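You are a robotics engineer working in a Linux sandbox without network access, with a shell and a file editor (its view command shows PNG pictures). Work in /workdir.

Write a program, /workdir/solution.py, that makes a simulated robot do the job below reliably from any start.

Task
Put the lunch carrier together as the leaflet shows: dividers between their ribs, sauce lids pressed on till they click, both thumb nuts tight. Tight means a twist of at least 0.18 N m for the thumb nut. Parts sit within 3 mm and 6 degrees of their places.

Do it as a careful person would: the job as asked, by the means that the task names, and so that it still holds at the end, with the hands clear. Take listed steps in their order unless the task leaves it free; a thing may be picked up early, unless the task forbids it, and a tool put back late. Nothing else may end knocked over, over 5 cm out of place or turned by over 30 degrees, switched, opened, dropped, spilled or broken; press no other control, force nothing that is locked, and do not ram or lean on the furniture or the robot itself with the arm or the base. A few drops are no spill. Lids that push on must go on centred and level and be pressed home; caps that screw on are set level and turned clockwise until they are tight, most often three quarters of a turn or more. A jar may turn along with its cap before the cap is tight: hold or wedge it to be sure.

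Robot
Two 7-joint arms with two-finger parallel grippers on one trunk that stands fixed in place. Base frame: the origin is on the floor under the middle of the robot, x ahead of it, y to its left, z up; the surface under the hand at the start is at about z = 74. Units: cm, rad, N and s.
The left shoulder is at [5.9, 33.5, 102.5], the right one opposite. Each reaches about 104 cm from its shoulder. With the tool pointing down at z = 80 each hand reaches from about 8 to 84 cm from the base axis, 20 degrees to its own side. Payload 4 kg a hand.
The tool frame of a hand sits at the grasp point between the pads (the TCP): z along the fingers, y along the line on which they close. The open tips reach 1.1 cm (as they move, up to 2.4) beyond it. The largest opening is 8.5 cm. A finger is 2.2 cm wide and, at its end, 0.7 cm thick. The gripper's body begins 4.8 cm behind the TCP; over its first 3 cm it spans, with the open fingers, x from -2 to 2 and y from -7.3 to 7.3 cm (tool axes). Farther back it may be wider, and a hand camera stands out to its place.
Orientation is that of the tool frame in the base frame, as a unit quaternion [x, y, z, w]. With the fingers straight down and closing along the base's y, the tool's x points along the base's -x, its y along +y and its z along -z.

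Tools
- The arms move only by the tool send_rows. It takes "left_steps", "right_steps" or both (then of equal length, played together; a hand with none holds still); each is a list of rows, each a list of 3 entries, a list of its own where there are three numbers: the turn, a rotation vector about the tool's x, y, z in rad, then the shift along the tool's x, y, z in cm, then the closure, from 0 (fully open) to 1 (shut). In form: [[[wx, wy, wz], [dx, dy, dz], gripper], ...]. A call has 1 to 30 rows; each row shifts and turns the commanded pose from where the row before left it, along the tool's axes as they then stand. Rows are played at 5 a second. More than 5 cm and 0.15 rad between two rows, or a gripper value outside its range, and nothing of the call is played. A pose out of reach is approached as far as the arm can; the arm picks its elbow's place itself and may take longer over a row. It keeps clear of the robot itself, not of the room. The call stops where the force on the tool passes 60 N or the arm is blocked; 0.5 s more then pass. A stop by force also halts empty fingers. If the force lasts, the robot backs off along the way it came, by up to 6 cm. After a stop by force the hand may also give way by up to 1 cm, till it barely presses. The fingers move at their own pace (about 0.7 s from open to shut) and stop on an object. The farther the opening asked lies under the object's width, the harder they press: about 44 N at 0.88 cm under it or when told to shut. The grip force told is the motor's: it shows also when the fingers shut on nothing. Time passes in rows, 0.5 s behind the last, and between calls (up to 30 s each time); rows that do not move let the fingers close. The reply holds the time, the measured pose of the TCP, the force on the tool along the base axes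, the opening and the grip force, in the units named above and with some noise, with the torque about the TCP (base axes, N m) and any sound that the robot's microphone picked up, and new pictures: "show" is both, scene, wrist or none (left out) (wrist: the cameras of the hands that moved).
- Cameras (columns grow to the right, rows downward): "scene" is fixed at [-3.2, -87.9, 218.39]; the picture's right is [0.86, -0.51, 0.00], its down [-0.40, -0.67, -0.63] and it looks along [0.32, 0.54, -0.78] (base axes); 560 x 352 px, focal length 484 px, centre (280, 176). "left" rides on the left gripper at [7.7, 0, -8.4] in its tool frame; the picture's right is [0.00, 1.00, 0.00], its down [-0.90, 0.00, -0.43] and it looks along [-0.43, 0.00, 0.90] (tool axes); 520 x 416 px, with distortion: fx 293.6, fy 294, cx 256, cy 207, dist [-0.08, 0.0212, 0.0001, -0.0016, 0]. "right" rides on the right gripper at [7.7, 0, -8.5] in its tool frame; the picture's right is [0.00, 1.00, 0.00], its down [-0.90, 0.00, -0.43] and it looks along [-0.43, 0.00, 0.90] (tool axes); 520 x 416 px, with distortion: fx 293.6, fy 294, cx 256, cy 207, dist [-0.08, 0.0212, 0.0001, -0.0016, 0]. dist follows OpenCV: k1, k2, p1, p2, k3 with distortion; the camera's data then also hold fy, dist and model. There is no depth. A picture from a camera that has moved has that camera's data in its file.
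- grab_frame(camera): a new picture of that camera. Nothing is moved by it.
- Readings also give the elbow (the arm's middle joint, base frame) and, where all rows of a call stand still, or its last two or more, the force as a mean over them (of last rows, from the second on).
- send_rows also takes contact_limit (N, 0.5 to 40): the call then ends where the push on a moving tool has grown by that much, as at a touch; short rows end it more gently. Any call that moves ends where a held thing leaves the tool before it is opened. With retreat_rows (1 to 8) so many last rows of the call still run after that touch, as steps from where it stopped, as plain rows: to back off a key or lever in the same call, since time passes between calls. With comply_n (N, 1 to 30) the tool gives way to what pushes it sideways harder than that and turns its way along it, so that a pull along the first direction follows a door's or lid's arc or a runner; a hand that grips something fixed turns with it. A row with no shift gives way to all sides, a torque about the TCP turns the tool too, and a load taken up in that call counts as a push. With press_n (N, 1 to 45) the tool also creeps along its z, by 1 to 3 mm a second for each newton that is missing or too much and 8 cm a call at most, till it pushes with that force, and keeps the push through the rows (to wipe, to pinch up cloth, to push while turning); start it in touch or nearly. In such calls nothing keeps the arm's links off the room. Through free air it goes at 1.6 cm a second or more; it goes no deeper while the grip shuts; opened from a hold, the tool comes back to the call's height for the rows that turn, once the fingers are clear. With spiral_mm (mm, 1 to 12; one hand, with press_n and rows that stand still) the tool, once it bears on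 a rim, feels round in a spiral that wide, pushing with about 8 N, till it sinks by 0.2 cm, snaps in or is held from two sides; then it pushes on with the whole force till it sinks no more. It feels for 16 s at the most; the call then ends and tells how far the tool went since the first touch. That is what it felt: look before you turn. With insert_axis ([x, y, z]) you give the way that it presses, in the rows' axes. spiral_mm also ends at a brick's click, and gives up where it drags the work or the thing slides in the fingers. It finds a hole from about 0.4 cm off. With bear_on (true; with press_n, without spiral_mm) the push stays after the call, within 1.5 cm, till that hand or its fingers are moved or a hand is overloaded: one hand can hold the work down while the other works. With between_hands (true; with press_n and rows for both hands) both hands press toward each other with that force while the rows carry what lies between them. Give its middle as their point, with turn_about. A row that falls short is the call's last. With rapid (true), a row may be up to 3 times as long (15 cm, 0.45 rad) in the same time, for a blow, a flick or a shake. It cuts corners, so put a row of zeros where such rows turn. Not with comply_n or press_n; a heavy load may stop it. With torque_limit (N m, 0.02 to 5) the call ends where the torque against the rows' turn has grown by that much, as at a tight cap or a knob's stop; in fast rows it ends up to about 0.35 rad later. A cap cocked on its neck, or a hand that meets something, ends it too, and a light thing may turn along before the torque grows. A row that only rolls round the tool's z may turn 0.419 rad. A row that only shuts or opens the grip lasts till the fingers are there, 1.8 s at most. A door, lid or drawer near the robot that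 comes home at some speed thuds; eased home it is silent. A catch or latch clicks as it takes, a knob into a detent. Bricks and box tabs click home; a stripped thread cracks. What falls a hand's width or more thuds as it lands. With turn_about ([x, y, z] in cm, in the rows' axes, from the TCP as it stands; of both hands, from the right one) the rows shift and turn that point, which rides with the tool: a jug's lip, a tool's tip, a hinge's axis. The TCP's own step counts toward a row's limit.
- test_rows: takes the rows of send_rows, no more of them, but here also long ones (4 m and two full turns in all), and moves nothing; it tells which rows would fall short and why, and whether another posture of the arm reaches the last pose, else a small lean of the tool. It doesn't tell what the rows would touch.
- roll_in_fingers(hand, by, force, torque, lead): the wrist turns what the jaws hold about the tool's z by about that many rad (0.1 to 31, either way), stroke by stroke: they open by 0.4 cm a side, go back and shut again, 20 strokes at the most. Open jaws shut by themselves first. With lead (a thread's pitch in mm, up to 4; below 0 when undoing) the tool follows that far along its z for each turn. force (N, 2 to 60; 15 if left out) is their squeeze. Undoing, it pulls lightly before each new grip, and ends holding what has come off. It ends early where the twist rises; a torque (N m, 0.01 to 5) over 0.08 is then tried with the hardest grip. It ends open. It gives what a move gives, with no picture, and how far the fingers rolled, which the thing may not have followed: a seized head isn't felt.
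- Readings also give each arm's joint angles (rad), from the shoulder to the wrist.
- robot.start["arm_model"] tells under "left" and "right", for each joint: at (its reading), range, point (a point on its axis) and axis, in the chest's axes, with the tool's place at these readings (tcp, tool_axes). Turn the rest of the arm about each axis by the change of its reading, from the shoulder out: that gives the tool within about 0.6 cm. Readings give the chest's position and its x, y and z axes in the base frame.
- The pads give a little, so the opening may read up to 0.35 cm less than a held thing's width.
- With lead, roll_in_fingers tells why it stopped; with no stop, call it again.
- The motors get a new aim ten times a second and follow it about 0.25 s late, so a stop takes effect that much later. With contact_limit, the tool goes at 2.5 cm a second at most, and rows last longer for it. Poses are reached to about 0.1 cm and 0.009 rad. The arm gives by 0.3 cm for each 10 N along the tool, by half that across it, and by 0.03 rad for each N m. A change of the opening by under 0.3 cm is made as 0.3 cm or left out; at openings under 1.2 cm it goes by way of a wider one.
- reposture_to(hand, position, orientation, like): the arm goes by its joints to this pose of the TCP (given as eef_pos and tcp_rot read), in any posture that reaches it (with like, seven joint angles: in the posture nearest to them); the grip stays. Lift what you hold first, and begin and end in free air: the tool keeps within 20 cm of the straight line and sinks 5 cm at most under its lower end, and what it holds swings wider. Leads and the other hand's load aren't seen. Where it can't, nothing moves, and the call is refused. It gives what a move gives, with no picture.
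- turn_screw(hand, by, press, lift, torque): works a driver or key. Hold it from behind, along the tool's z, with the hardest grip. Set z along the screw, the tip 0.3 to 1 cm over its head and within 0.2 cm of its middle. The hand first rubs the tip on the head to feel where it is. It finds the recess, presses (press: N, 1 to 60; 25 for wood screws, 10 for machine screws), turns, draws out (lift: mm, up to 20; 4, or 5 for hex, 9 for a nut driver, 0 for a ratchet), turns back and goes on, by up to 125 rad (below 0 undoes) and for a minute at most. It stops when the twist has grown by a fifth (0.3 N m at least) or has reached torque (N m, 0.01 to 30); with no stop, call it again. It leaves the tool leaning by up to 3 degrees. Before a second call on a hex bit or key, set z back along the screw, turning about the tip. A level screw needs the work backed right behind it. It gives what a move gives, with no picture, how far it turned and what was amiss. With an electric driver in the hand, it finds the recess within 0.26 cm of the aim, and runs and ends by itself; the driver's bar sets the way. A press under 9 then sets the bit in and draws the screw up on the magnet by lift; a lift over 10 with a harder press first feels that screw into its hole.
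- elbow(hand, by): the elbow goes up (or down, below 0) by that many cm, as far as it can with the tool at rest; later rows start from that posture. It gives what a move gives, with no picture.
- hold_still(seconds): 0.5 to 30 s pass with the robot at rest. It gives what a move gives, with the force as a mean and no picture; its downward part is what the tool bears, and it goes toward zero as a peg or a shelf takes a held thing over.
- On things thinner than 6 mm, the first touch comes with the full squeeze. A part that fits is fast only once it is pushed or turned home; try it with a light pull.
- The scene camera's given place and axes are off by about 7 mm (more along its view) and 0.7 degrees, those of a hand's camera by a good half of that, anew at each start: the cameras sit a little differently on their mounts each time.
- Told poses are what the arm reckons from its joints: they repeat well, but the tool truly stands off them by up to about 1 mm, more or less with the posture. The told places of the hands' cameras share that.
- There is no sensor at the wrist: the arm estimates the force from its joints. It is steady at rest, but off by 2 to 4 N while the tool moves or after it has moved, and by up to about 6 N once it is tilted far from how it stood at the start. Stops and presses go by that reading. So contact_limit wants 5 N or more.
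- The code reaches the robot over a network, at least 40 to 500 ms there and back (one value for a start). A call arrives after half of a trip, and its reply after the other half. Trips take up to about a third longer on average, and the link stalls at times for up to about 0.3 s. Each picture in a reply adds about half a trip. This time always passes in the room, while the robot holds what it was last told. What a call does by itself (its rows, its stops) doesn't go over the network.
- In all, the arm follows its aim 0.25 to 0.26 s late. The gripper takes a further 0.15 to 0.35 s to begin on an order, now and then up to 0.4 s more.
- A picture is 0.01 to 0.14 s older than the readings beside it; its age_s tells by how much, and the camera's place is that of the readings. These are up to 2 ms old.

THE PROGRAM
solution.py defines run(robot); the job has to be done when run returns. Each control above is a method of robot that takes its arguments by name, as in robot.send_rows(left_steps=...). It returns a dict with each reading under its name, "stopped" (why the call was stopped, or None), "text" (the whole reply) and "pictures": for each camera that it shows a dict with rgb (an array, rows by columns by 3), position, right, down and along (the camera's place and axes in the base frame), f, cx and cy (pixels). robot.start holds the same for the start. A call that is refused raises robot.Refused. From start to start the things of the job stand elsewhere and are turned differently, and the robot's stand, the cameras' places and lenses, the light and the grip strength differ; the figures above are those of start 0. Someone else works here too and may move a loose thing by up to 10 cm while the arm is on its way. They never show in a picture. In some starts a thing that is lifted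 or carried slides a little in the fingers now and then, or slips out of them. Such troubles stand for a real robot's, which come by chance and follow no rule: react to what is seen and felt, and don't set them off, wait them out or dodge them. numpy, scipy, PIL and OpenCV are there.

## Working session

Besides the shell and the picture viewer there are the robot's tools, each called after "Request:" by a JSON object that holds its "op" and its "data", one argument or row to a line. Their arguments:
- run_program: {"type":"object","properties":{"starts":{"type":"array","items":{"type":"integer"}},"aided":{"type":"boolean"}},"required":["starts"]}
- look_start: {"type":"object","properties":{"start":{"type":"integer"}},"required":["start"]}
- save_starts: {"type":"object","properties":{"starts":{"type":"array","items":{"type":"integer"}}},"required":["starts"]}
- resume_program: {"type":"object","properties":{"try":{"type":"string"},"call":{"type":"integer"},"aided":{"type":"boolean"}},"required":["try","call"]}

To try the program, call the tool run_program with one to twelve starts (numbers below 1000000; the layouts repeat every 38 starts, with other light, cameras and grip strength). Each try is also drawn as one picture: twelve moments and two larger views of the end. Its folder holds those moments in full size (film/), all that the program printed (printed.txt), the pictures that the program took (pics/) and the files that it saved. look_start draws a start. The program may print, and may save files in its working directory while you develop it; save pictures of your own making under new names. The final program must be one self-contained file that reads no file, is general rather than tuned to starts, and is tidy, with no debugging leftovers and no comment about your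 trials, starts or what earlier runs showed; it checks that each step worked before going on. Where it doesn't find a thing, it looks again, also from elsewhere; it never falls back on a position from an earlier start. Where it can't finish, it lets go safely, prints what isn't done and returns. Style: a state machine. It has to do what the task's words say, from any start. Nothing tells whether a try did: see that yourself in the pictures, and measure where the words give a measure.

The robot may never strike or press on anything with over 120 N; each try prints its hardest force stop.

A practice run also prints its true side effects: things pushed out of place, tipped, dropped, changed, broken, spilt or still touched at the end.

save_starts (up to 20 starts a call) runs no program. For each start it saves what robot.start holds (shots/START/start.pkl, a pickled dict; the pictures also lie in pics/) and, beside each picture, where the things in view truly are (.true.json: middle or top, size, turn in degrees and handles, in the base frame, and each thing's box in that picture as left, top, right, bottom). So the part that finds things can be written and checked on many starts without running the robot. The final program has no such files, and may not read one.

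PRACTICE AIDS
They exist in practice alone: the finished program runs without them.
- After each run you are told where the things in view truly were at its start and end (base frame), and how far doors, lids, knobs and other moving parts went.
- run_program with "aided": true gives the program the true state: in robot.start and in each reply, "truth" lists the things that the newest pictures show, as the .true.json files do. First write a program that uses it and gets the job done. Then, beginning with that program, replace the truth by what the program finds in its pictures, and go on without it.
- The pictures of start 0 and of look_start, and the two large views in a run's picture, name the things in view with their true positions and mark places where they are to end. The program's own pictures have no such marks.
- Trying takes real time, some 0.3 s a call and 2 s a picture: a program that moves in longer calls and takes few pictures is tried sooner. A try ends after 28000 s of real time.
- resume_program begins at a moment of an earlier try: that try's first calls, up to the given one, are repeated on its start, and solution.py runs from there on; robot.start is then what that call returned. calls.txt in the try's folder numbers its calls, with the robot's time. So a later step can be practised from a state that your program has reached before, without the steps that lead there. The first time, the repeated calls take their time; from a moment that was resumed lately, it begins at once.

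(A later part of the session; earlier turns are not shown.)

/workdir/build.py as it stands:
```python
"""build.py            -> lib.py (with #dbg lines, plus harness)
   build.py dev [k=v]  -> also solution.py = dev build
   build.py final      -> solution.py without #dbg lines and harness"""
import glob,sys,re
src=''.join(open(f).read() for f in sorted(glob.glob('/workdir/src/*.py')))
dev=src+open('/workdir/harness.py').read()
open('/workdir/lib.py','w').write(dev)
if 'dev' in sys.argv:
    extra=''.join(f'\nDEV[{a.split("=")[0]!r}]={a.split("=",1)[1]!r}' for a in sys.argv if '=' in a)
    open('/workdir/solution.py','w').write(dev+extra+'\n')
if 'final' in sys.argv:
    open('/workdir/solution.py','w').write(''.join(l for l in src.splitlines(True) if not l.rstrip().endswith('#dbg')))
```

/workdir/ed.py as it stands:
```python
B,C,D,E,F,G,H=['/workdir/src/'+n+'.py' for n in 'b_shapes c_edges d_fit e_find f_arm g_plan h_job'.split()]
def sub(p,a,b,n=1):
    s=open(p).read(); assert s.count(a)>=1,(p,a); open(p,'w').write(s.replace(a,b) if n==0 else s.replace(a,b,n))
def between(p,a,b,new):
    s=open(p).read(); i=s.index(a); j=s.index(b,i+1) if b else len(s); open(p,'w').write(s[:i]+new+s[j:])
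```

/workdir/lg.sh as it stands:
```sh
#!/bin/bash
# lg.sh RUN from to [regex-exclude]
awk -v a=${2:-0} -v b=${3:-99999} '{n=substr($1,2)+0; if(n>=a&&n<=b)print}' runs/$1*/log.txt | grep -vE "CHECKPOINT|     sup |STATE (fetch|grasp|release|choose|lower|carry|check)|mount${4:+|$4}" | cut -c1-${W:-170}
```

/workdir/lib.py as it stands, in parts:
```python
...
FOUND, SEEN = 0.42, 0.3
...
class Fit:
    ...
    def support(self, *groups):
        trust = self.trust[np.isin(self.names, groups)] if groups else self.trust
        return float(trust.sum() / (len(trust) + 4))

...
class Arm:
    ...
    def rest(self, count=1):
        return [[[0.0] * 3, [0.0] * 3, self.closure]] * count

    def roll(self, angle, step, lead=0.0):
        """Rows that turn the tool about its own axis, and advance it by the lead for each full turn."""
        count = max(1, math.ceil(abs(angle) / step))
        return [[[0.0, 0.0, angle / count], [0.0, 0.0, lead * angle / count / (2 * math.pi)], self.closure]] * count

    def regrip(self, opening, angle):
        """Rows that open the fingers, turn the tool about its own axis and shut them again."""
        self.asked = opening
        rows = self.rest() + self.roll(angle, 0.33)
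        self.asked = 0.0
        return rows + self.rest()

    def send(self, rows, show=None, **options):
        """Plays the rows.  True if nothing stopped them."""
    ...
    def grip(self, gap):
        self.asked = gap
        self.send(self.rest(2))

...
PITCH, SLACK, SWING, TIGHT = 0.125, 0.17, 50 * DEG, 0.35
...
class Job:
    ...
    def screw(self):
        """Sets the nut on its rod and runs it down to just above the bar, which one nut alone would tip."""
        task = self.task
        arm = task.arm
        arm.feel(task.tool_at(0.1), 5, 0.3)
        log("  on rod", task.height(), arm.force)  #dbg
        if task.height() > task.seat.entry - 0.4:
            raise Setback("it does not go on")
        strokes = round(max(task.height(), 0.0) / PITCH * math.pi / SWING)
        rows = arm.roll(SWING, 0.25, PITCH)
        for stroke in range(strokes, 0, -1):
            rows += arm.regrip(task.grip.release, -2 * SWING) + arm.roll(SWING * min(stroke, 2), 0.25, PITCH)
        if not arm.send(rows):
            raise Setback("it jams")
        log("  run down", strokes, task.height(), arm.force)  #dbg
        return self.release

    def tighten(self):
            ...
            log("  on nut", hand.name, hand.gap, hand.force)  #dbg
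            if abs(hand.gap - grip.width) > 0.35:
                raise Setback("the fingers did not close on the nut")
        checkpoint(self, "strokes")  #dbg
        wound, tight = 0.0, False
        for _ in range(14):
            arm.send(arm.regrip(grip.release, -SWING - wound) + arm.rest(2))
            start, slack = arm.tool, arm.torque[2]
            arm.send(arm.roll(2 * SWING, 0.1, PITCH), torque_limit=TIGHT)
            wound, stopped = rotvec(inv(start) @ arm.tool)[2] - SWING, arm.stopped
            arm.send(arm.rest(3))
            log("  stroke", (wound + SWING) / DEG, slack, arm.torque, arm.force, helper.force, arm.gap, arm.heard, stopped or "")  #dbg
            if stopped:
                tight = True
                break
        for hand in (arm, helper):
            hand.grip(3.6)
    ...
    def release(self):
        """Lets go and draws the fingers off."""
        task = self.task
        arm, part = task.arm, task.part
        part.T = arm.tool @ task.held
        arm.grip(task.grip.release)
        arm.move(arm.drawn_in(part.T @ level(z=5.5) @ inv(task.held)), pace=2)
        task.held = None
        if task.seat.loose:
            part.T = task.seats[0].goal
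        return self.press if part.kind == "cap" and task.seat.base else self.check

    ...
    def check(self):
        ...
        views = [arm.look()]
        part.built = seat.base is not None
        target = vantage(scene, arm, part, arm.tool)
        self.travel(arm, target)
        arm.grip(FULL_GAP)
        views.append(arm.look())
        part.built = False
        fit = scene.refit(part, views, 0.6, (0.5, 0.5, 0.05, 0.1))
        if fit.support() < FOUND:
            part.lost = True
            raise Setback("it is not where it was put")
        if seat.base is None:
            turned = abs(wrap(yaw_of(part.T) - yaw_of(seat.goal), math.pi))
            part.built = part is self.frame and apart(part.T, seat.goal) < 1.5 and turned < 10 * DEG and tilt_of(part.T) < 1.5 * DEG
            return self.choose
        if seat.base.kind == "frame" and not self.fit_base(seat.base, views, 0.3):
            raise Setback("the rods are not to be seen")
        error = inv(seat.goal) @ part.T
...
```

```bash
cd /workdir && cat src/b_shapes.py src/c_edges.py
```

```text
# ---------------------------------------------------------------- shapes of the parts

class Shape:
    """Sample points along the edges of a part, and the solids that can hide such points.

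    Each sample has a tangent, the normals of the two faces that meet there, a side ("out") and
    whether that side is brighter (+1), darker (-1) or either (0).  A "border" sample counts only
    where one of its faces is turned away.  On round bars the sample lies on the axis and the
    visible edge runs "beside" it.
    """
    FIELDS = ("point", "tangent", "face_a", "face_b", "out", "beside", "bright", "border", "group")

    def __init__(self):
        self.rows, self.solids, self.groups = [], [], []

    def _add(self, name, point, tangent, face_a, face_b, out, beside=0.0, bright=0, border=False):
        if name not in self.groups:
            self.groups.append(name)
        vectors = [np.broadcast_to(np.asarray(v, float), point.shape)
                   for v in (point, tangent, face_a, face_b, out)]
        scalars = [np.full(len(point), v) for v in (float(beside), bright, border or bright > 0, self.groups.index(name))]
        self.rows.append(vectors + scalars)

    @staticmethod
    def _arc(radius, z, x, count, span):
        angle = span[0] + (np.arange(count) + 0.5) * (span[1] - span[0]) / count
        radial = np.stack([np.cos(angle), np.sin(angle), 0 * angle], 1)
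        return radial * radius + (x, 0, z), np.cross(UP, radial), radial

    def circle(self, name, radius, z, count, x=0.0, hole=False, foot=False, bright=0, border=False,
               span=(0, 2 * math.pi)):
        point, tangent, radial = self._arc(radius, z, x, count, span)
        side = -radial if hole else radial
        self._add(name, point, tangent, -UP if foot else UP, side, side, bright=bright, border=border)

    def line(self, name, start, end, count, face_a, face_b, bright=0):
        start, end = np.asarray(start, float), np.asarray(end, float)
        point = start + ((np.arange(count) + 0.5) / count)[:, None] * (end - start)
        self._add(name, point, unit(end - start), face_a, face_b, face_b, bright=bright)

    def bar(self, name, start, end, radius, count, bright=0):
        start, end = np.asarray(start, float), np.asarray(end, float)
        point = start + ((np.arange(count) + 0.5) / count)[:, None] * (end - start)
        for beside in (-radius, radius):
            self._add(name, point, unit(end - start), 0, 0, 0, beside, bright)

    def done(self, skin=None):
        """The skin is a set of points on surfaces that show the part's colour."""
        self.skin = skin
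        for k, field in enumerate(self.FIELDS):
            setattr(self, field, np.concatenate([row[k] for row in self.rows]))
        slim = np.abs(self.beside) < 0.9
        self.balls, self.radii = self.point[slim], np.abs(self.beside[slim])
        self.box = np.array([(self.balls - self.radii[:, None]).min(0) * (1, 1, 0),
                             (self.balls + self.radii[:, None]).max(0)])
        return self

    def lowest(self, turn):
        """How far the shape reaches down from its origin when it has this turn."""
        return float(min((self.balls @ turn[2] - self.radii).min(), 0.0))


def ring(radius, z, count=12):
    return np.array([radius * heading(2 * math.pi * k / count) + UP * z for k in range(count)])


X, Y = np.eye(3)[:2]
ROD_X, ROD_TOP, RODS = 6.6, 19.6, ("first rod", "second rod")
FRAME_FLOOR = 0.45
POT_RIM, POT_TOP, POT_FLOOR, EAR_TOP, RIB_TOP, RING_X = 5.17, 5.5, 0.3, 4.88, 3.3, 2.4
LID_TOP, KNOB_TOP = 1.6, 1.45
DIVIDER_TOP, CUP_TOP, CAP_TOP, NUT_TOP, GRIP_Z = 3.4, 2.6, 1.19, 1.6, 4.0


def pot_shape():
    s = Shape()
    s.circle("rim", 5.31, 5.4, 64, border=True)
    s.circle("rim", 5.05, 5.4, 64, hole=True, border=True)
    s.circle("rim", 5.04, 5.26, 64, hole=True, foot=True, bright=1)
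    for side, turn in ((1, 0.0), (-1, math.pi)):
        s.circle("ear", 1.055, EAR_TOP, 20, side * ROD_X, span=(turn - 2.2, turn + 2.2))
        s.circle("ear", 0.472, EAR_TOP, 16, side * ROD_X, hole=True)
        for y in (-0.78, 0.78):
            s.line("ear", (side * 5.45, y, EAR_TOP), (side * 5.85, y, EAR_TOP), 2, UP, np.sign(y) * Y)
        s.solids.append(("disc", side * ROD_X, 1.0, EAR_TOP - 0.1))
        s.solids.append(("disc", side * 5.6, 0.8, EAR_TOP - 0.1))
    s.bar("wall", (0, 0, 0.6), (0, 0, 4.8), 5.28, 8)
    s.circle("wall", 5.26, 0.0, 48, foot=True)
    s.solids += [("wall", 0.0, 5.15, 0.0, 5.35), ("disc", 0.0, 5.1, 0.1)]
    return s.done(np.vstack([ring(5.3, 2.0, 18), ring(5.3, 3.5, 18)]))


def lid_shape():
    s = Shape()
    s.circle("rim", 5.41, LID_TOP, 56)
    s.circle("rim", 4.69, LID_TOP, 48, hole=True)
    s.circle("knob", 0.98, KNOB_TOP, 24, bright=1)
    s.circle("knob", 0.98, 0.29, 24, foot=True, bright=1)
    s.bar("knob", (0, 0, 0.4), (0, 0, 1.4), 0.98, 4, bright=1)
    s.solids += [("wall", 0.0, 4.7, 0.0, 1.55), ("disc", 0.0, 4.7, 0.05), ("wall", 0.0, 0.8, 0.0, 1.4)]
    return s.done(np.vstack([ring(2.2, 0.3), ring(3.6, 0.3)]))


def bar_shape():
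    s = Shape()
    for side in (-1, 1):
        s.line("plate", (-7.8, side * 1.19, 0.37), (7.8, side * 1.19, 0.37), 26, UP, side * Y)
        s.line("plate", (side * 7.8, -1.19, 0.37), (side * 7.8, 1.19, 0.37), 8, UP, side * X)
        s.circle("hole", 0.49, 0.37, 12, side * ROD_X, hole=True)
        s.bar("leg", (side * 2.8, 0, 0.7), (side * 2.8, 0, 3.0), 0.29, 4)
    s.bar("grip", (-2.05, 0, GRIP_Z), (2.05, 0, GRIP_Z), 0.76, 10, bright=1)
    s.solids += [("box", (-2.0, -0.7, 3.3), (2.0, 0.7, 4.7)), ("box", (-7.7, -1.1, 0.0), (7.7, 1.1, 0.2))]
    return s.done(np.array([(x, y, 0.37) for x in (-5.4, -4.2, -1.0, 1.0, 4.2, 5.4) for y in (-0.6, 0.6)]))


def frame_shape():
    s = Shape()
    for side, turn in ((1, 0.0), (-1, math.pi)):
        x = side * ROD_X
        s.circle("rim", 5.61, FRAME_FLOOR, 26, span=(turn + 0.22, turn + math.pi - 0.22))
        s.line("tab", (side * 7.77, -1, FRAME_FLOOR), (side * 7.77, 1, FRAME_FLOOR), 5, UP, side * X)
        for y in (-1.05, 1.05):
            s.line("tab", (side * 5.7, y, FRAME_FLOOR), (side * 7.77, y, FRAME_FLOOR), 5, UP, np.sign(y) * Y)
        s.bar(RODS[side > 0], (x, 0, 1.0), (x, 0, ROD_TOP - 1.5), 0.385, 22)
        s.bar(RODS[side > 0], (x, 0, ROD_TOP - 1.2), (x, 0, ROD_TOP - 0.2), 0.4, 5)
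        s.circle(RODS[side > 0], 0.31, ROD_TOP, 12, x)
        s.solids += [("wall", x, 0.25, 0.0, ROD_TOP - 0.1)]
    return s.done(ring(3.0, FRAME_FLOOR))


def cup_shape():
    s = Shape()
    s.circle("rim", 1.98, CUP_TOP, 32)
    s.circle("rim", 1.68, CUP_TOP, 32, hole=True)
    s.bar("wall", (0, 0, 0.3), (0, 0, 2.4), 1.98, 6)
    s.circle("wall", 1.98, 0.0, 32, foot=True)
    s.solids += [("wall", 0.0, 1.85, 0.0, 2.55), ("disc", 0.0, 1.85, 0.1)]
    return s.done(np.vstack([ring(1.98, 1.4), ring(1.83, CUP_TOP), ring(1.68, 1.8)]))


def cap_shape():
    s = Shape()
    s.circle("top", 2.01, CAP_TOP, 40)
    s.circle("rim", 2.1, 1.08, 40, border=True)
    s.circle("wall", 2.1, 0.5, 40, foot=True)
    s.solids += [("disc", 0.0, 1.95, 1.0), ("disc", 0.0, 2.0, 0.65)]
    return s.done(np.vstack([ring(1.3, CAP_TOP), ring(2.1, 0.85), ring(1.85, 0.5)]))


def nut_shape():
    s = Shape()
    s.circle("rim", 1.25, 1.54, 32, bright=1)
    s.circle("wall", 1.25, 0.54, 32, foot=True, bright=1)
    s.bar("wall", (0, 0, 0.55), (0, 0, 1.5), 1.25, 5, bright=1)
    s.circle("hole", 0.41, NUT_TOP, 12, hole=True, bright=-1)
    s.solids += [("disc", 0.0, 1.15, 1.5), ("wall", 0.0, 1.15, 0.55, 1.5)]
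    return s.done(np.vstack([ring(0.85, NUT_TOP), ring(1.26, 1.0)]))


def divider_shape():
    s = Shape()
    for side in (-1, 1):
        y, x = side * 0.145, side * 4.87
        s.line("top", (-4.87, y, DIVIDER_TOP), (4.87, y, DIVIDER_TOP), 20, UP, side * Y)
        s.line("foot", (-4.87, y, 0), (4.87, y, 0), 14, -UP, side * Y)
        s.line("end", (x, -0.145, DIVIDER_TOP), (x, 0.145, DIVIDER_TOP), 2, UP, side * X)
        for face in (-1, 1):
            s.line("end", (x, face * 0.145, 0.1), (x, face * 0.145, DIVIDER_TOP), 7, side * X, face * Y)
    s.solids.append(("box", (-4.8, -0.1, 0.05), (4.8, 0.1, 3.3)))
    return s.done(np.array([(x, y, z) for x in np.arange(-4, 4.1) for y in (-0.145, 0.145) for z in (1.9, 2.8)]))


def open_hand_shape():
    """The edges of the open hand that its own camera sees against the room, in the tool frame."""
    s = Shape()
    for side in (-1, 1):
        y = side * 4.275
        s.line("pad", (-1.1, y, -2.4), (-1.1, y, 0.8), 14, -X, -side * Y, bright=1)
        s.line("pad", (-0.7, y, 1.1), (0.7, y, 1.1), 8, UP, -side * Y, bright=1)
        s.line("tip", (0.9, side * 4.35, 1.1), (0.9, side * 4.8, 1.1), 4, UP, X, bright=1)
        s.line("body", (1.0, side * 0.85, -4.8), (1.0, side * 1.45, -4.8), 8, UP, X, bright=1)
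    return s.done()


SHAPES = dict(pot=pot_shape(), lid=lid_shape(), bar=bar_shape(), frame=frame_shape(), cup=cup_shape(),
              cap=cap_shape(), nut=nut_shape(), divider=divider_shape())
OPEN_HAND = open_hand_shape()


def tip_reach(gap):
    """How far the finger tips stand beyond the TCP at this opening."""
    return math.sqrt(5.67 ** 2 - (gap / 2 - 0.544) ** 2) - 3.19


def finger_boxes(gap):
    """Boxes in the tool frame that enclose the fingers and their links."""
    tip, half = tip_reach(gap), gap / 2
    spans = [(1.2, half - 0.08, half + 1.5, tip - 3.9, tip + 0.1),
             (1.6, half - 0.08, half + 2.9, tip - 5.8, tip - 3.4),
             (2.1, 0.0, max(6.6, half + 3.3), -9.0, tip - 5.2)]
    boxes = [("box", (-x, min(s * y0, s * y1), z0), (x, max(s * y0, s * y1), z1))
             for x, y0, y1, z0, z1 in spans for s in (-1, 1)]
    return boxes + [("box", (-3.2, -4.0, -10.0), (3.2, 4.0, -4.6))]


def hidden(points, eye, solids):
    """Which points one of the solids hides from the eye (all in the solids' frame)."""
    ray = eye - points
    near = 0.12 / np.linalg.norm(ray, axis=1)
    ray = np.where(np.abs(ray) < 1e-9, 1e-9, ray)
    found = np.zeros(len(points), bool)
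    for kind, *size in solids:
        if kind == "box":
            a, b = (size[0] - points) / ray, (size[1] - points) / ray
            enter, leave = np.minimum(a, b).max(1), np.maximum(a, b).min(1)
            found |= (leave > np.maximum(enter, near)) & (enter < 1)
            continue
        flat = points[:, :2] - (size[0], 0)
        if kind == "disc":
            t = (size[2] - points[:, 2]) / ray[:, 2]
            radial = np.linalg.norm(flat + t[:, None] * ray[:, :2], axis=1)
            found |= (t > near) & (t < 1) & (radial < size[1])
        else:
            a, b = (ray[:, :2] ** 2).sum(1), (flat * ray[:, :2]).sum(1)
            square = b * b - a * ((flat ** 2).sum(1) - size[1] ** 2)
            for root in (-1, 1):
                t = (root * np.sqrt(np.maximum(square, 0)) - b) / a
                z = points[:, 2] + t * ray[:, 2]
                found |= (square > 0) & (t > near) & (t < 1) & (z > size[2]) & (z < size[3])
    return found


# ---------------------------------------------------------------- pictures and the edges in them

MOUNT = pose((7.68, 0.0, -8.44), np.array([[0.0, -0.9028, -0.43], [1.0, 0.0, 0.0], [0.0, -0.43, 0.9028]]))


def sample(image, pixel, order=cv2.INTER_LINEAR):
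    """The image's values at a two-dimensional array of pixels."""
    pixel = pixel.astype(np.float32)
    return cv2.remap(image, pixel[..., 0], pixel[..., 1], order, borderMode=cv2.BORDER_REPLICATE)


def doubled(normal):
    """The doubled angle of edge normals as vectors, so that opposite normals count alike."""
    return np.stack([normal[..., 0] ** 2 - normal[..., 1] ** 2, 2 * normal[..., 0] * normal[..., 1]], -1)


def edge_field(lab):
    """For each pixel the doubled edge normal, about 1 long on a clear edge and 0 away from edges."""
    gx, gy = (cv2.Scharr(lab, cv2.CV_32F, *order, scale=1 / 32) for order in ((1, 0), (0, 1)))
    field = np.stack([(gx * gx - gy * gy).sum(2), 2 * (gx * gy).sum(2)], -1)
    power = np.linalg.norm(field, axis=2)
    nearby = cv2.dilate(power, np.ones((3, 3), np.uint8))
    return field * (power / (nearby + 4.0) / (nearby + 1e-6))[..., None]


class Camera:
    """A hand camera's lens, and its true place on the tool as far as that is known."""

    def __init__(self, picture):
        self.lens = {key: picture[key] for key in ("f", "fy", "cx", "cy", "dist")}
        self.size = np.array(picture["rgb"].shape[1::-1])
        self.mount = MOUNT.copy()


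class Viewpoint:
    """A hand camera at one pose and opening of its hand, with a list of what that hand holds."""

    def __init__(self, camera, tool, gap, load=()):
        self.camera, self.tool, self.gap, self.load = camera, tool, gap, load
        self.fingers = finger_boxes(gap)

    @property
    def place(self):
        return self.tool @ self.camera.mount

    def project(self, points):
        """Pixels of points given in the base frame; points behind the camera land far outside."""
        p = self.camera.lens
        local = apply(inv(self.place), points)
        depth = np.maximum(local[..., 2], 1e-3)
        x, y = np.clip(local[..., 0] / depth, -3, 3), np.clip(local[..., 1] / depth, -3, 3)
        k1, k2, p1, p2, _ = p["dist"]
        r2 = x * x + y * y
        bend = 1 + k1 * r2 + k2 * r2 * r2
        u = p["f"] * (x * bend + 2 * p1 * x * y + p2 * (r2 + 2 * x * x)) + p["cx"]
        v = p["fy"] * (y * bend + 2 * p2 * x * y + p1 * (r2 + 2 * y * y)) + p["cy"]
        return np.stack([u, v], -1)

    def shows(self, points, others=()):
        """Which points are inside the picture and behind neither the fingers nor other parts."""
        pixel = self.project(points)
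        seen = ((pixel > 3) & (pixel < self.camera.size - 4)).all(-1)
        seen &= ~hidden(apply(inv(self.tool), points), self.camera.mount[:3, 3], self.fingers)
        for shape, place in [*others, *self.load]:
            back = inv(place)
            seen &= ~hidden(apply(back, points), apply(back, self.place[:3, 3]), shape.solids)
        return seen


class View(Viewpoint):
    """A viewpoint with its picture."""

    def __init__(self, camera, rgb, tool, gap):
        super().__init__(camera, tool, gap)
        self.rgb = rgb
        smooth = cv2.GaussianBlur(rgb.astype(np.float32) / 255, (0, 0), 0.6)
        self.lab = cv2.cvtColor(smooth, cv2.COLOR_RGB2Lab)
        self.fields = {}

    def field(self, blur):
        if blur not in self.fields:
            self.fields[blur] = cv2.GaussianBlur(edge_field(self.lab), (0, 0), blur) * (0.5 + 1.2 * blur)
        return self.fields[blur]


def view_of(camera, picture, tcp, gap):
    """The camera's told axes give the tool's turn more finely than the readings do."""
    axes = np.stack([picture["right"], picture["down"], picture["along"]], 1)
    turn = Rotation.from_matrix(axes @ MOUNT[:3, :3].T).as_matrix()
    return View(camera, picture["rgb"], pose(tcp, turn), gap)


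def outline(shape, eye):
    """The samples' places, outward sides and visibility from the eye, all in the part's frame."""
    sight = shape.point - eye
    across = sight - shape.tangent * (sight * shape.tangent).sum(1, keepdims=True)
    distance = np.maximum(np.linalg.norm(across, axis=1), 1e-6)
    ratio = np.clip(shape.beside / distance, -1, 1)
    side = np.cross(shape.tangent, across) / distance[:, None]
    shift = side * np.sqrt(1 - ratio ** 2)[:, None] - across * (ratio / distance)[:, None]
    point = shape.point + shape.beside[:, None] * shift
    round_bar = shape.beside != 0
    faces_a, faces_b = (sight * shape.face_a).sum(1) < 0, (sight * shape.face_b).sum(1) < 0
    visible = np.where(round_bar, np.abs(ratio) < 0.95, faces_a | faces_b)
    visible &= round_bar | ~shape.border | (faces_a != faces_b)
    out = np.where(round_bar[:, None], shift * np.sign(shape.beside)[:, None],
                   np.where((faces_b & ~faces_a)[:, None], shape.face_a, shape.out))
    return point, out, visible & ~hidden(point, eye, shape.solids)


class Trace:
    """Where the visible edges of a part at pose T should run in one view."""
    STEP = 0.5

    def __init__(self, view, shape, T, others=(), groups=None):
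        point, out, visible = outline(shape, apply(inv(T), view.place[:3, 3]))
        if groups:
            visible &= np.isin(np.array(shape.groups)[shape.group], groups)
        world = apply(T, point)
        visible &= view.shows(world, others)
        pixel = view.project(world + np.vstack([np.zeros(3), 0.01 * np.eye(3)])[:, None])
        flow = np.moveaxis(pixel[1:] - pixel[0], 0, 1) / 0.01
        along = np.einsum("nk,nkd->nd", shape.tangent @ T[:3, :3].T, flow)
        visible &= np.linalg.norm(along, axis=1) > 1.5
        self.view, self.world, self.pixel, self.flow = view, world[visible], pixel[0][visible], flow[visible]
        self.along, self.bright = unit(along[visible]), shape.bright[visible]
        self.group = np.array(shape.groups)[shape.group[visible]]
        normal = self.along[:, ::-1] * (1, -1)
        # Pixels across the edge for each cm that the sample moves along the base axes.
        slope = np.einsum("nkd,nd->nk", self.flow, normal)
        flip = np.where((slope * (out[visible] @ T[:3, :3].T)).sum(1) < 0, -1.0, 1.0)[:, None]
        self.normal, self.slope = normal * flip, slope * flip

    def __len__(self):
        return len(self.pixel)

    def votes(self, shifts, blur):
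        """For each shift of the part, how many samples then lie on an edge of their direction."""
        pixel = self.pixel + np.einsum("sk,nkd->snd", shifts, self.flow)
        agreement = (sample(self.view.field(blur), pixel) * doubled(self.normal)).sum(2)
        return np.clip(agreement, -0.2, 1.0).sum(1)

    def match(self, width):
        """Offset in pixels of the likeliest edge from each sample, and the trust in it."""
        offsets = np.arange(-2.5 * width - 1.5, 2.5 * width + 1.6, self.STEP)
        line = self.pixel[:, None] + offsets[None, :, None] * self.normal[:, None]
        left, middle, right = (sample(self.view.lab, line + k * self.along[:, None], cv2.INTER_CUBIC)
                               for k in (-1, 0, 1))
        mean, offsets = (left + middle + right) / 3, offsets[1:-1]
        change = mean[:, 2:] - mean[:, :-2]
        bright = self.bright[:, None]
        s = np.where(bright != 0, change[..., 0] * bright, np.linalg.norm(change, axis=2))
        s = np.maximum(s - np.linalg.norm(right - left, axis=2)[:, 1:-1] / 4, 0.0)
        peak = np.zeros(s.shape, bool)
        peak[:, 1:-1] = (s[:, 1:-1] >= s[:, :-2]) & (s[:, 1:-1] > s[:, 2:])
        merit = peak * s / (s + 6) * np.exp(-0.5 * (offsets / width) ** 2)
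        best, row = np.clip(merit.argmax(1), 1, s.shape[1] - 2), np.arange(len(s))
        a, b, c = s[row, best - 1], s[row, best], s[row, best + 1]
        offset = offsets[best] + self.STEP * np.clip(0.5 * (a - c) / np.minimum(a - 2 * b + c, -1e-6), -1, 1)
        return offset, peak[row, best] * b * b / (b * b + 9) / (1 + (offset / (0.9 * width)) ** 2) ** 2

    def motion(self, centre):
        """Pixels across the edges for a shift of the part, and for a turn about the centre."""
        return np.hstack([self.slope, np.cross(self.world - centre, self.slope)])
```

```bash
cd /workdir && ls runs/ | tail -30; W=220 ./lg.sh 020 440 | head -90; ls runs/020_start7 | head -50; tail -5 runs/020_start7/calls.txt
```

```text
009_start10
010_start0
010_start10
010_start14
011_start14
012_start14
013_start11
013_start15
013_start18
013_start2
013_start20
013_start22
013_start26
013_start34
013_start35
013_start4
013_start6
013_start8
014_start1
014_start2
014_start35
015_start1
016_start3
016_start35
016_start5
016_start7
017_start7
018_start7
019_start7
020_start7
[465] STATE screw nut 935.9
[468]   on rod 0.6 [1.2 0.7 1. ]
[477]   run down 17 0.63 [0.1 3.9 1.2]
[484]   refit nut 50.25,12.86,92.31 yaw 29.6 tilt 0.7 moved [-0.02  0.05 -0.56] sup 0.38 108 [0.05 0.04 0.05]
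[484] SETBACK it is not where it was put
[484] STATE recover nut 1035.9
[486] STATE search nut 1039.4
[491]     candidates nut ['0.22 40.93,-2.82,72.62 yaw -3.0 tilt 0.2']
[491]     candidates nut ['0.00 55.25,5.56,90.25 yaw -53.5 tilt 120.0']
[497]     candidates nut ['0.22 50.23,12.58,72.99 yaw 3.0 tilt 2.1', '0.22 53.93,12.49,74.51 yaw 3.1 tilt 7.0', '0.08 42.55,30.45,74.83 yaw 3.0 tilt 2.0']
[497]     candidates nut ['0.29 49.09,13.71,75.10 yaw 54.1 tilt 103.9', '0.20 44.61,20.75,89.74 yaw -77.3 tilt 89.2', '0.19 45.30,21.50,97.60 yaw -18.9 tilt 82.4', '0.18 50.39,9.75,77.47 yaw 32.9 tilt 71.5']
[505]     candidates nut ['0.25 57.78,1.54,72.76 yaw -3.0 tilt 2.0', '0.19 50.77,6.65,73.44 yaw -3.0 tilt 0.6']
[505]     candidates nut []
[512]     candidates nut ['0.23 46.66,16.68,74.79 yaw -3.0 tilt 0.6']
[512]     candidates nut ['0.64 44.01,9.02,80.64 yaw 21.8 tilt 90.9', '0.20 50.71,11.87,92.30 yaw 60.4 tilt 90.1']
[519]     candidates nut ['0.47 51.77,10.59,74.11 yaw -3.0 tilt 0.4', '0.09 41.65,18.41,75.67 yaw 3.0 tilt 1.4', '0.00 52.25,7.11,74.00 yaw -3.0 tilt 0.0']
[519]     candidates nut ['0.33 48.32,10.86,74.93 yaw 65.4 tilt 93.9', '0.27 50.08,9.79,74.79 yaw 47.1 tilt 84.1', '0.09 49.46,6.35,74.97 yaw -2.4 tilt 68.7']
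[519]   located nut 51.77,10.59,74.11 yaw -3.0 tilt 0.4 0.47
[519]   refit frame 54.76,7.99,74.06 yaw -46.9 tilt 0.1 moved [-0.32  0.01  0.14] sup 0.53 228 [0.03 0.03 0.05]
[519] ==  nut right 3.73 0.00,0.00,2.84 yaw -75.0 tilt 0.0 to 50.25,12.84,92.39 yaw -46.9 tilt 0.0
[522]   refit nut 56.84,-21.23,74.83 yaw 2.9 tilt 1.6 moved [0.05 0.09 0.07] sup 0.56 54 [0.09 0.05 0.21]
[524]   refit nut 56.79,-21.25,74.73 yaw 2.9 tilt 0.8 moved [-0.06 -0.01 -0.1 ] sup 0.59 108 [0.05 0.05 0.06]
[526]   last look [ 0.05 -0.01  0.05] 0.47 54
[528]   at grasp [ 0.   -0.01 -0.01] gap 2.39 38.0
[530]   held nut [ 0.03 -0.   -0.13] [-0.19 -3.71 -0.01] 2.39
[532]   held nut [ 0.15 -0.01 -0.11] [0.3  3.02 0.01] 2.39
[532]   refit frame 54.98,8.18,74.05 yaw -44.4 tilt 0.2 moved [ 0.23  0.19 -0.  ] sup 0.49 36 [0.09 0.09 0.15]
[534] SETBACK it has moved in the fingers
[534] STATE recover nut 1185.4
[538]   held nut [ 0.01 -0.   -0.01] [ 0.03 -0.16  0.  ] 2.39
[538]   refit frame 54.73,8.02,73.98 yaw -47.2 tilt 0.1 moved [-0.25 -0.17 -0.07] sup 0.52 51 [0.06 0.07 0.07]
[540] SETBACK it has moved in the fingers
[540] STATE recover nut 1195.6
[544]   held nut [ 0.  0. -0.] [-0.02 -0.03 -0.  ] 2.39
[544]   refit frame 54.75,8.01,73.95 yaw -47.1 tilt 0.1 moved [ 0.02 -0.01 -0.03] sup 0.56 45 [0.06 0.07 0.08]
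[546] SETBACK it has moved in the fingers
[546] STATE recover nut 1205.8
[550]   held nut [-0. -0.  0.] [0.01 0.06 0.  ] 2.39
[550]   refit frame 54.76,8.01,73.94 yaw -47.1 tilt 0.1 moved [ 0.    0.   -0.01] sup 0.57 46 [0.07 0.07 0.07]
[552] SETBACK it has moved in the fingers
[552] STATE recover nut 1216.1
[556]   held nut [ 0. -0.  0.] [0.02 0.02 0.  ] 2.39
[558]   set down 0.97 [0.5 0.1 1.3]
[565]   refit nut 61.24,-9.94,74.79 yaw 44.9 tilt 0.5 moved [ 0.16 -0.02 -0.19] sup 0.51 108 [0.04 0.04 0.04]
[565] ==  nut right 4.2 0.00,0.00,2.84 yaw -105.0 tilt 0.0 to 50.26,12.88,92.27 yaw -47.1 tilt 0.0
[567]   refit nut 61.29,-9.92,74.84 yaw 44.9 tilt 0.5 moved [0.05 0.02 0.05] sup 0.67 54 [0.07 0.06 0.2 ]
[569]   refit nut 61.26,-9.93,74.78 yaw 44.9 tilt 0.5 moved [-0.02 -0.01 -0.06] sup 0.67 108 [0.05 0.04 0.06]
[571]   last look [-0.03  0.    0.03] 0.46 54
[573]   at grasp [ 0.05 -0.03  0.01] gap 2.55 37.9
[575]   held nut [ 0.01 -0.   -0.03] [-0.02 -0.44 -0.  ] 2.55
[577]   held nut [-0.01  0.01  0.01] [-0.08  0.01 -0.  ] 2.55
[577]   refit frame 54.76,8.01,73.92 yaw -47.1 tilt 0.0 moved [-0.   -0.   -0.02] sup 0.6 61 [0.06 0.06 0.07]
[579] SETBACK it has moved in the fingers
[579] STATE recover nut 1272.2
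[583] SETBACK it has moved in the fingers
[583] STATE recover nut 1278.2
[587]   held nut [-0.  0. -0.] [-0.   -0.07 -0.  ] 2.55
[587]   refit frame 54.71,8.04,73.93 yaw -47.1 tilt 0.0 moved [-0.05  0.03  0.01] sup 0.57 60 [0.06 0.06 0.08]
[589] SETBACK it has moved in the fingers
[589] STATE give_up nut 1287.5
[595] END real 660.3 cpu 26.69
calls.txt
ck_465.pk
ck_477.pk
ck_479.pk
ck_484.pk
ck_486.pk
ck_519.pk
ck_524.pk
ck_530.pk
ck_534.pk
ck_536.pk
ck_540.pk
ck_542.pk
ck_546.pk
ck_548.pk
ck_552.pk
ck_554.pk
ck_556.pk
ck_558.pk
ck_560.pk
ck_565.pk
ck_569.pk
ck_575.pk
ck_579.pk
ck_581.pk
ck_583.pk
ck_585.pk
ck_589.pk
film
film.png
fits.pk
log.txt
moves.txt
pics
printed.txt
solution.py
views.pk
591 1291.0 s send_rows
592 1292.5 s send_rows
593 1294.5 s send_rows
594 1295.4 s send_rows
595 1300.6 s send_rows
```

```bash
cd /workdir && export OMP_NUM_THREADS=1; CROP=380 COLS=4 ALL=1 python fits.py 020_start7 484 534 532 530 2>&1 | tail -5; sed -n 1,14p runs/020_start7/moves.txt | cut -c1-260
```

```text
[466] send_rows right 5 {'contact_limit': 5} [50.46, 12.7, 96.36] F [-0.4, -0.2, 0.0] T [-0.05, 0.0, 0.04] gap 2.48 38.5 stopped in row 3 (right hand): the force on the tool changed by as much as was asked; the commanded pose now lies on the row's line, as far
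[467] send_rows right 4 {'contact_limit': 5} [50.41, 12.62, 95.66] F [0.6, 0.5, 0.8] T [-0.07, 0.09, 0.13] gap 2.44 37.6 stopped in row 4 (right hand): the force on the tool changed by as much as was asked; the commanded pose now lies on the row's line, as far
[468] send_rows right 2 {'contact_limit': 5} [50.4, 12.62, 95.66] F [1.2, 0.7, 1.0] T [-0.12, 0.18, 0.12] gap 2.39 37.5 stopped in row 2 (right hand): the force on the tool changed by as much as was asked; the commanded pose now lies on the row's line, as far 
[469] send_rows right 30 {} [50.43, 12.62, 95.67] F [-0.5, -1.0, 2.1] T [-0.02, 0.05, 0.0] gap 2.6 38.0  | 
[470] send_rows right 30 {} [50.41, 12.63, 95.64] F [-0.3, -0.3, 0.5] T [0.07, 0.03, 0.01] gap 2.48 37.7  | 
[471] send_rows right 30 {} [50.4, 12.67, 95.68] F [0.7, -0.4, 0.7] T [0.09, 0.23, -0.05] gap 2.53 38.4  | 
[472] send_rows right 30 {} [50.31, 12.69, 95.63] F [-1.2, 0.7, 1.2] T [-0.06, 0.13, 0.01] gap 2.53 37.6  | 
[473] send_rows right 30 {} [50.3, 12.76, 95.71] F [-0.7, 1.7, 2.6] T [-0.12, 0.34, 0.07] gap 2.53 37.3  | 
[474] send_rows right 30 {} [50.35, 12.72, 95.72] F [-1.0, 0.7, 2.2] T [0.24, 0.27, -0.05] gap 2.53 37.8  | 
[475] send_rows right 30 {} [50.3, 12.78, 95.71] F [-2.3, 1.7, 1.3] T [0.03, 0.11, -0.1] gap 2.53 37.3  | 
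[476] send_rows right 30 {} [50.31, 12.75, 95.67] F [-0.6, 0.7, 0.1] T [0.13, 0.39, 0.0] gap 2.53 37.6  | 
[477] send_rows right 16 {} [50.31, 12.77, 95.69] F [0.1, 3.9, 1.2] T [-0.07, 0.18, 0.06] gap 2.53 37.5  | 
[478] send_rows right 2 {} [50.43, 12.63, 95.72] F [1.9, -1.2, 0.7] T [0.11, 0.33, 0.01] gap 3.4 0.1  | 
[479] send_rows right 6 {} [50.33, 12.71, 101.15] F [1.2, -0.3, -1.4] T [0.01, 0.18, -0.07] gap 3.4 0.0  | 
```

View /workdir/v/m.png

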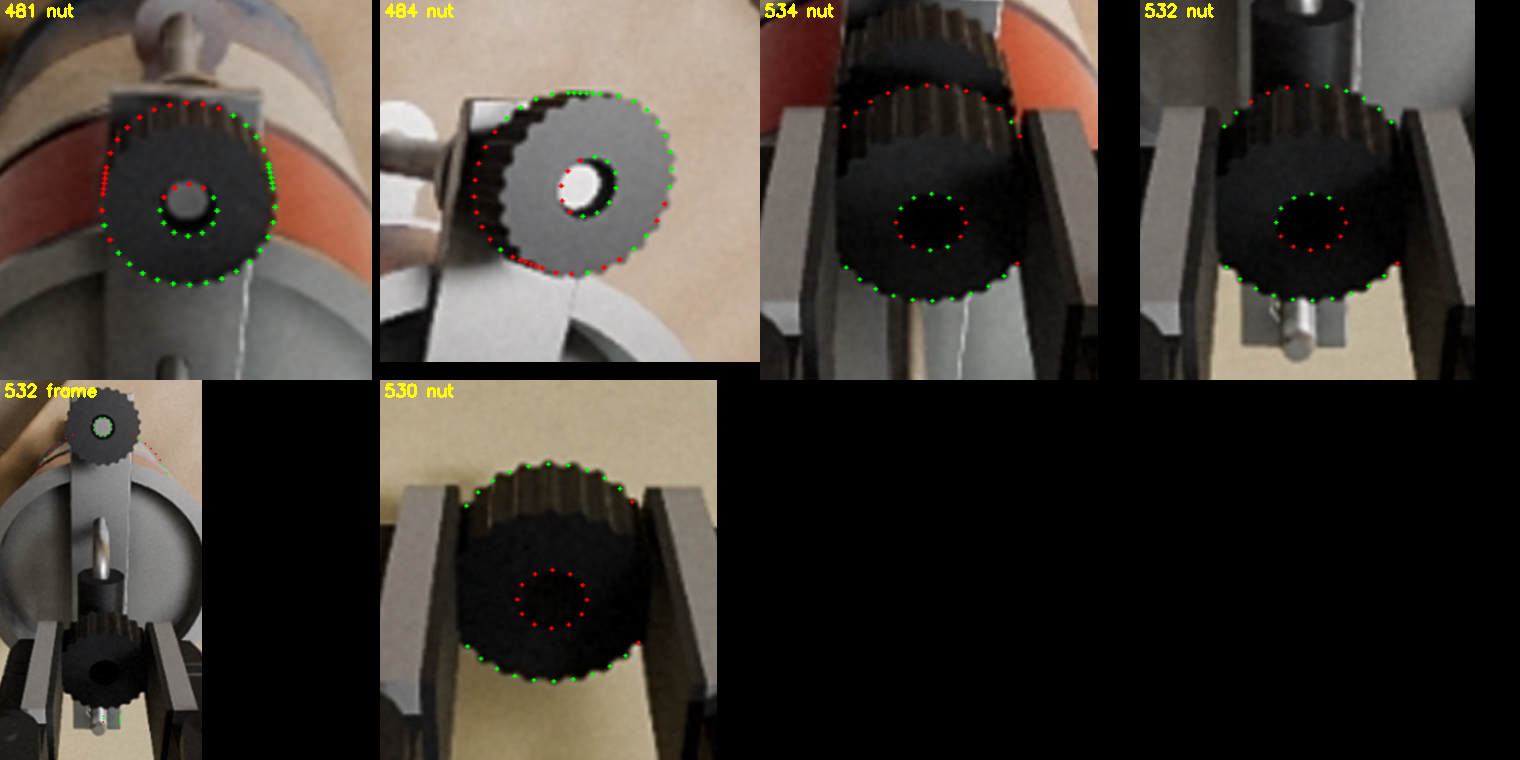

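```bash
cd /workdir && python - <<'E'
from ed import *
sub(F,'''    def roll(self, angle, step, lead=0.0):
        """Rows that turn the tool about its own axis, and advance it by the lead for each full turn."""
        count = max(1, math.ceil(abs(angle) / step))
        return [[[0.0, 0.0, angle / count], [0.0, 0.0, lead * angle / count / (2 * math.pi)], self.closure]] * count

    def regrip(self, opening, angle):
        """Rows that open the fingers, turn the tool about its own axis and shut them again."""
        self.asked = opening
        rows = self.rest() + self.roll(angle, 0.33)
        self.asked = 0.0
        return rows + self.rest()
''','''    def roll(self, angle, step):
        """Rows that turn the tool about its own axis."""
        count = max(1, math.ceil(abs(angle) / step))
        return [[[0.0, 0.0, angle / count], [0.0] * 3, self.closure]] * count

    def regrip(self, opening, angle, advance=0.0):
        """Rows that open the fingers, turn and advance the tool along its own axis and shut them again."""
        self.asked = opening
        rows = self.rest() + self.roll(angle, 0.33) + [[[0.0] * 3, [0.0, 0.0, advance], self.closure]]
        self.asked = 0.0
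        return rows + self.rest()
''')
sub(H,'''        rows = arm.roll(SWING, 0.25, PITCH)
        for stroke in range(strokes, 0, -1):
            rows += arm.regrip(task.grip.release, -2 * SWING) + arm.roll(SWING * min(stroke, 2), 0.25, PITCH)
''','''        rows = arm.roll(SWING, 0.25)
        for stroke in range(strokes, 0, -1):
            rows += arm.regrip(task.grip.release, -2 * SWING, PITCH * SWING / math.pi) + arm.roll(SWING * min(stroke, 2), 0.25)
''')
sub(H,"arm.send(arm.roll(2 * SWING, 0.1, PITCH), torque_limit=TIGHT)","arm.send(arm.roll(2 * SWING, 0.1), torque_limit=TIGHT)")
sub(H,"        if task.seat.loose:\n            part.T","        if task.seat.loose or task.seat.swing:\n            part.T")
sub(H,"        if fit.support() < FOUND:\n            part.lost","        if fit.support() < (SEEN if part.kind == \"nut\" else FOUND):\n            part.lost")
E
python build.py dev script=r ck=020_start7:479 state=check
```

```text
(no output)
```

Request:
{"op": "resume_program", "data": {
  "try": "020_start7",
  "call": 479,
  "aided": true
}}

```text
start 7: the program ran to its end; ended at 1461 s after 161 calls; force stops 0; side effects: none; picture: runs/021_start7/film.png
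truly, at the start (base frame, cm): lunch carrier frame middle [71.3, 16.3, 83.8], turned -172.0 degrees; blue enamel pot middle [75.8, 34.8, 77.5], turned -44.0 degrees; steel pot lid middle [80.2, -7.9, 75.6], turned -92.0 degrees; pot divider middle [69.3, -22.1, 76.5], turned -92.0 degrees; white enamel pot middle [56.0, 52.1, 77.5], turned 78.0 degrees; steel pot lid middle [79.8, -22.4, 75.6], turned -92.0 degrees; pot divider middle [63.8, -21.9, 76.5], turned -92.0 degrees; red enamel pot middle [75.6, 49.5, 77.5], turned -44.0 degrees; steel pot lid middle [66.4, -7.5, 75.6], turned -92.0 degrees; yellow sauce cup middle [63.0, 38.1, 76.1], turned -89.0 degrees; orange sauce cup middle [57.8, 12.3, 75.3], turned -35.0 degrees; handle bar middle [56.4, -8.7, 77.2], turned -92.0 degrees; yellow sauce lid middle [55.6, 30.7, 75.4], turned -179.0 degrees; thumb nut middle [56.8, -21.2, 75.6], turned 178.0 degrees; orange sauce lid middle [55.5, 37.9, 75.4], turned -179.0 degrees; thumb nut middle [56.7, -27.0, 75.6], turned 178.0 degrees
truly, at the end (base frame, cm): lunch carrier frame middle [52.9, 10.4, 83.8], turned 135.0 degrees; steel pot lid middle [52.9, 10.5, 91.0], turned -88.0 degrees; white enamel pot middle [52.8, 10.5, 83.0], turned 135.0 degrees; red enamel pot middle [52.8, 10.5, 88.8], turned -45.0 degrees; handle bar middle [52.8, 10.4, 94.2], turned -44.0 degrees; thumb nut middle [57.5, 5.7, 92.9], turned 169.0 degrees; thumb nut middle [48.2, 15.0, 93.1], turned 60.0 degrees; enamel pot board middle [67.4, 42.1, 74.4], turned -89.0 degrees
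Setback with the carrier: the fingers did not close on the nut
Setback with the carrier: it slipped out of the fingers
Setback with the carrier: it slipped out of the fingers
Setback with the carrier: the carrier has moved
Setback with the carrier: the fingers did not close on the nut
Setback with the carrier: it slipped out of the fingers
Setback with the carrier: the fingers did not close on the nut
Setback with the carrier: it slipped out of the fingers
Not done:
```

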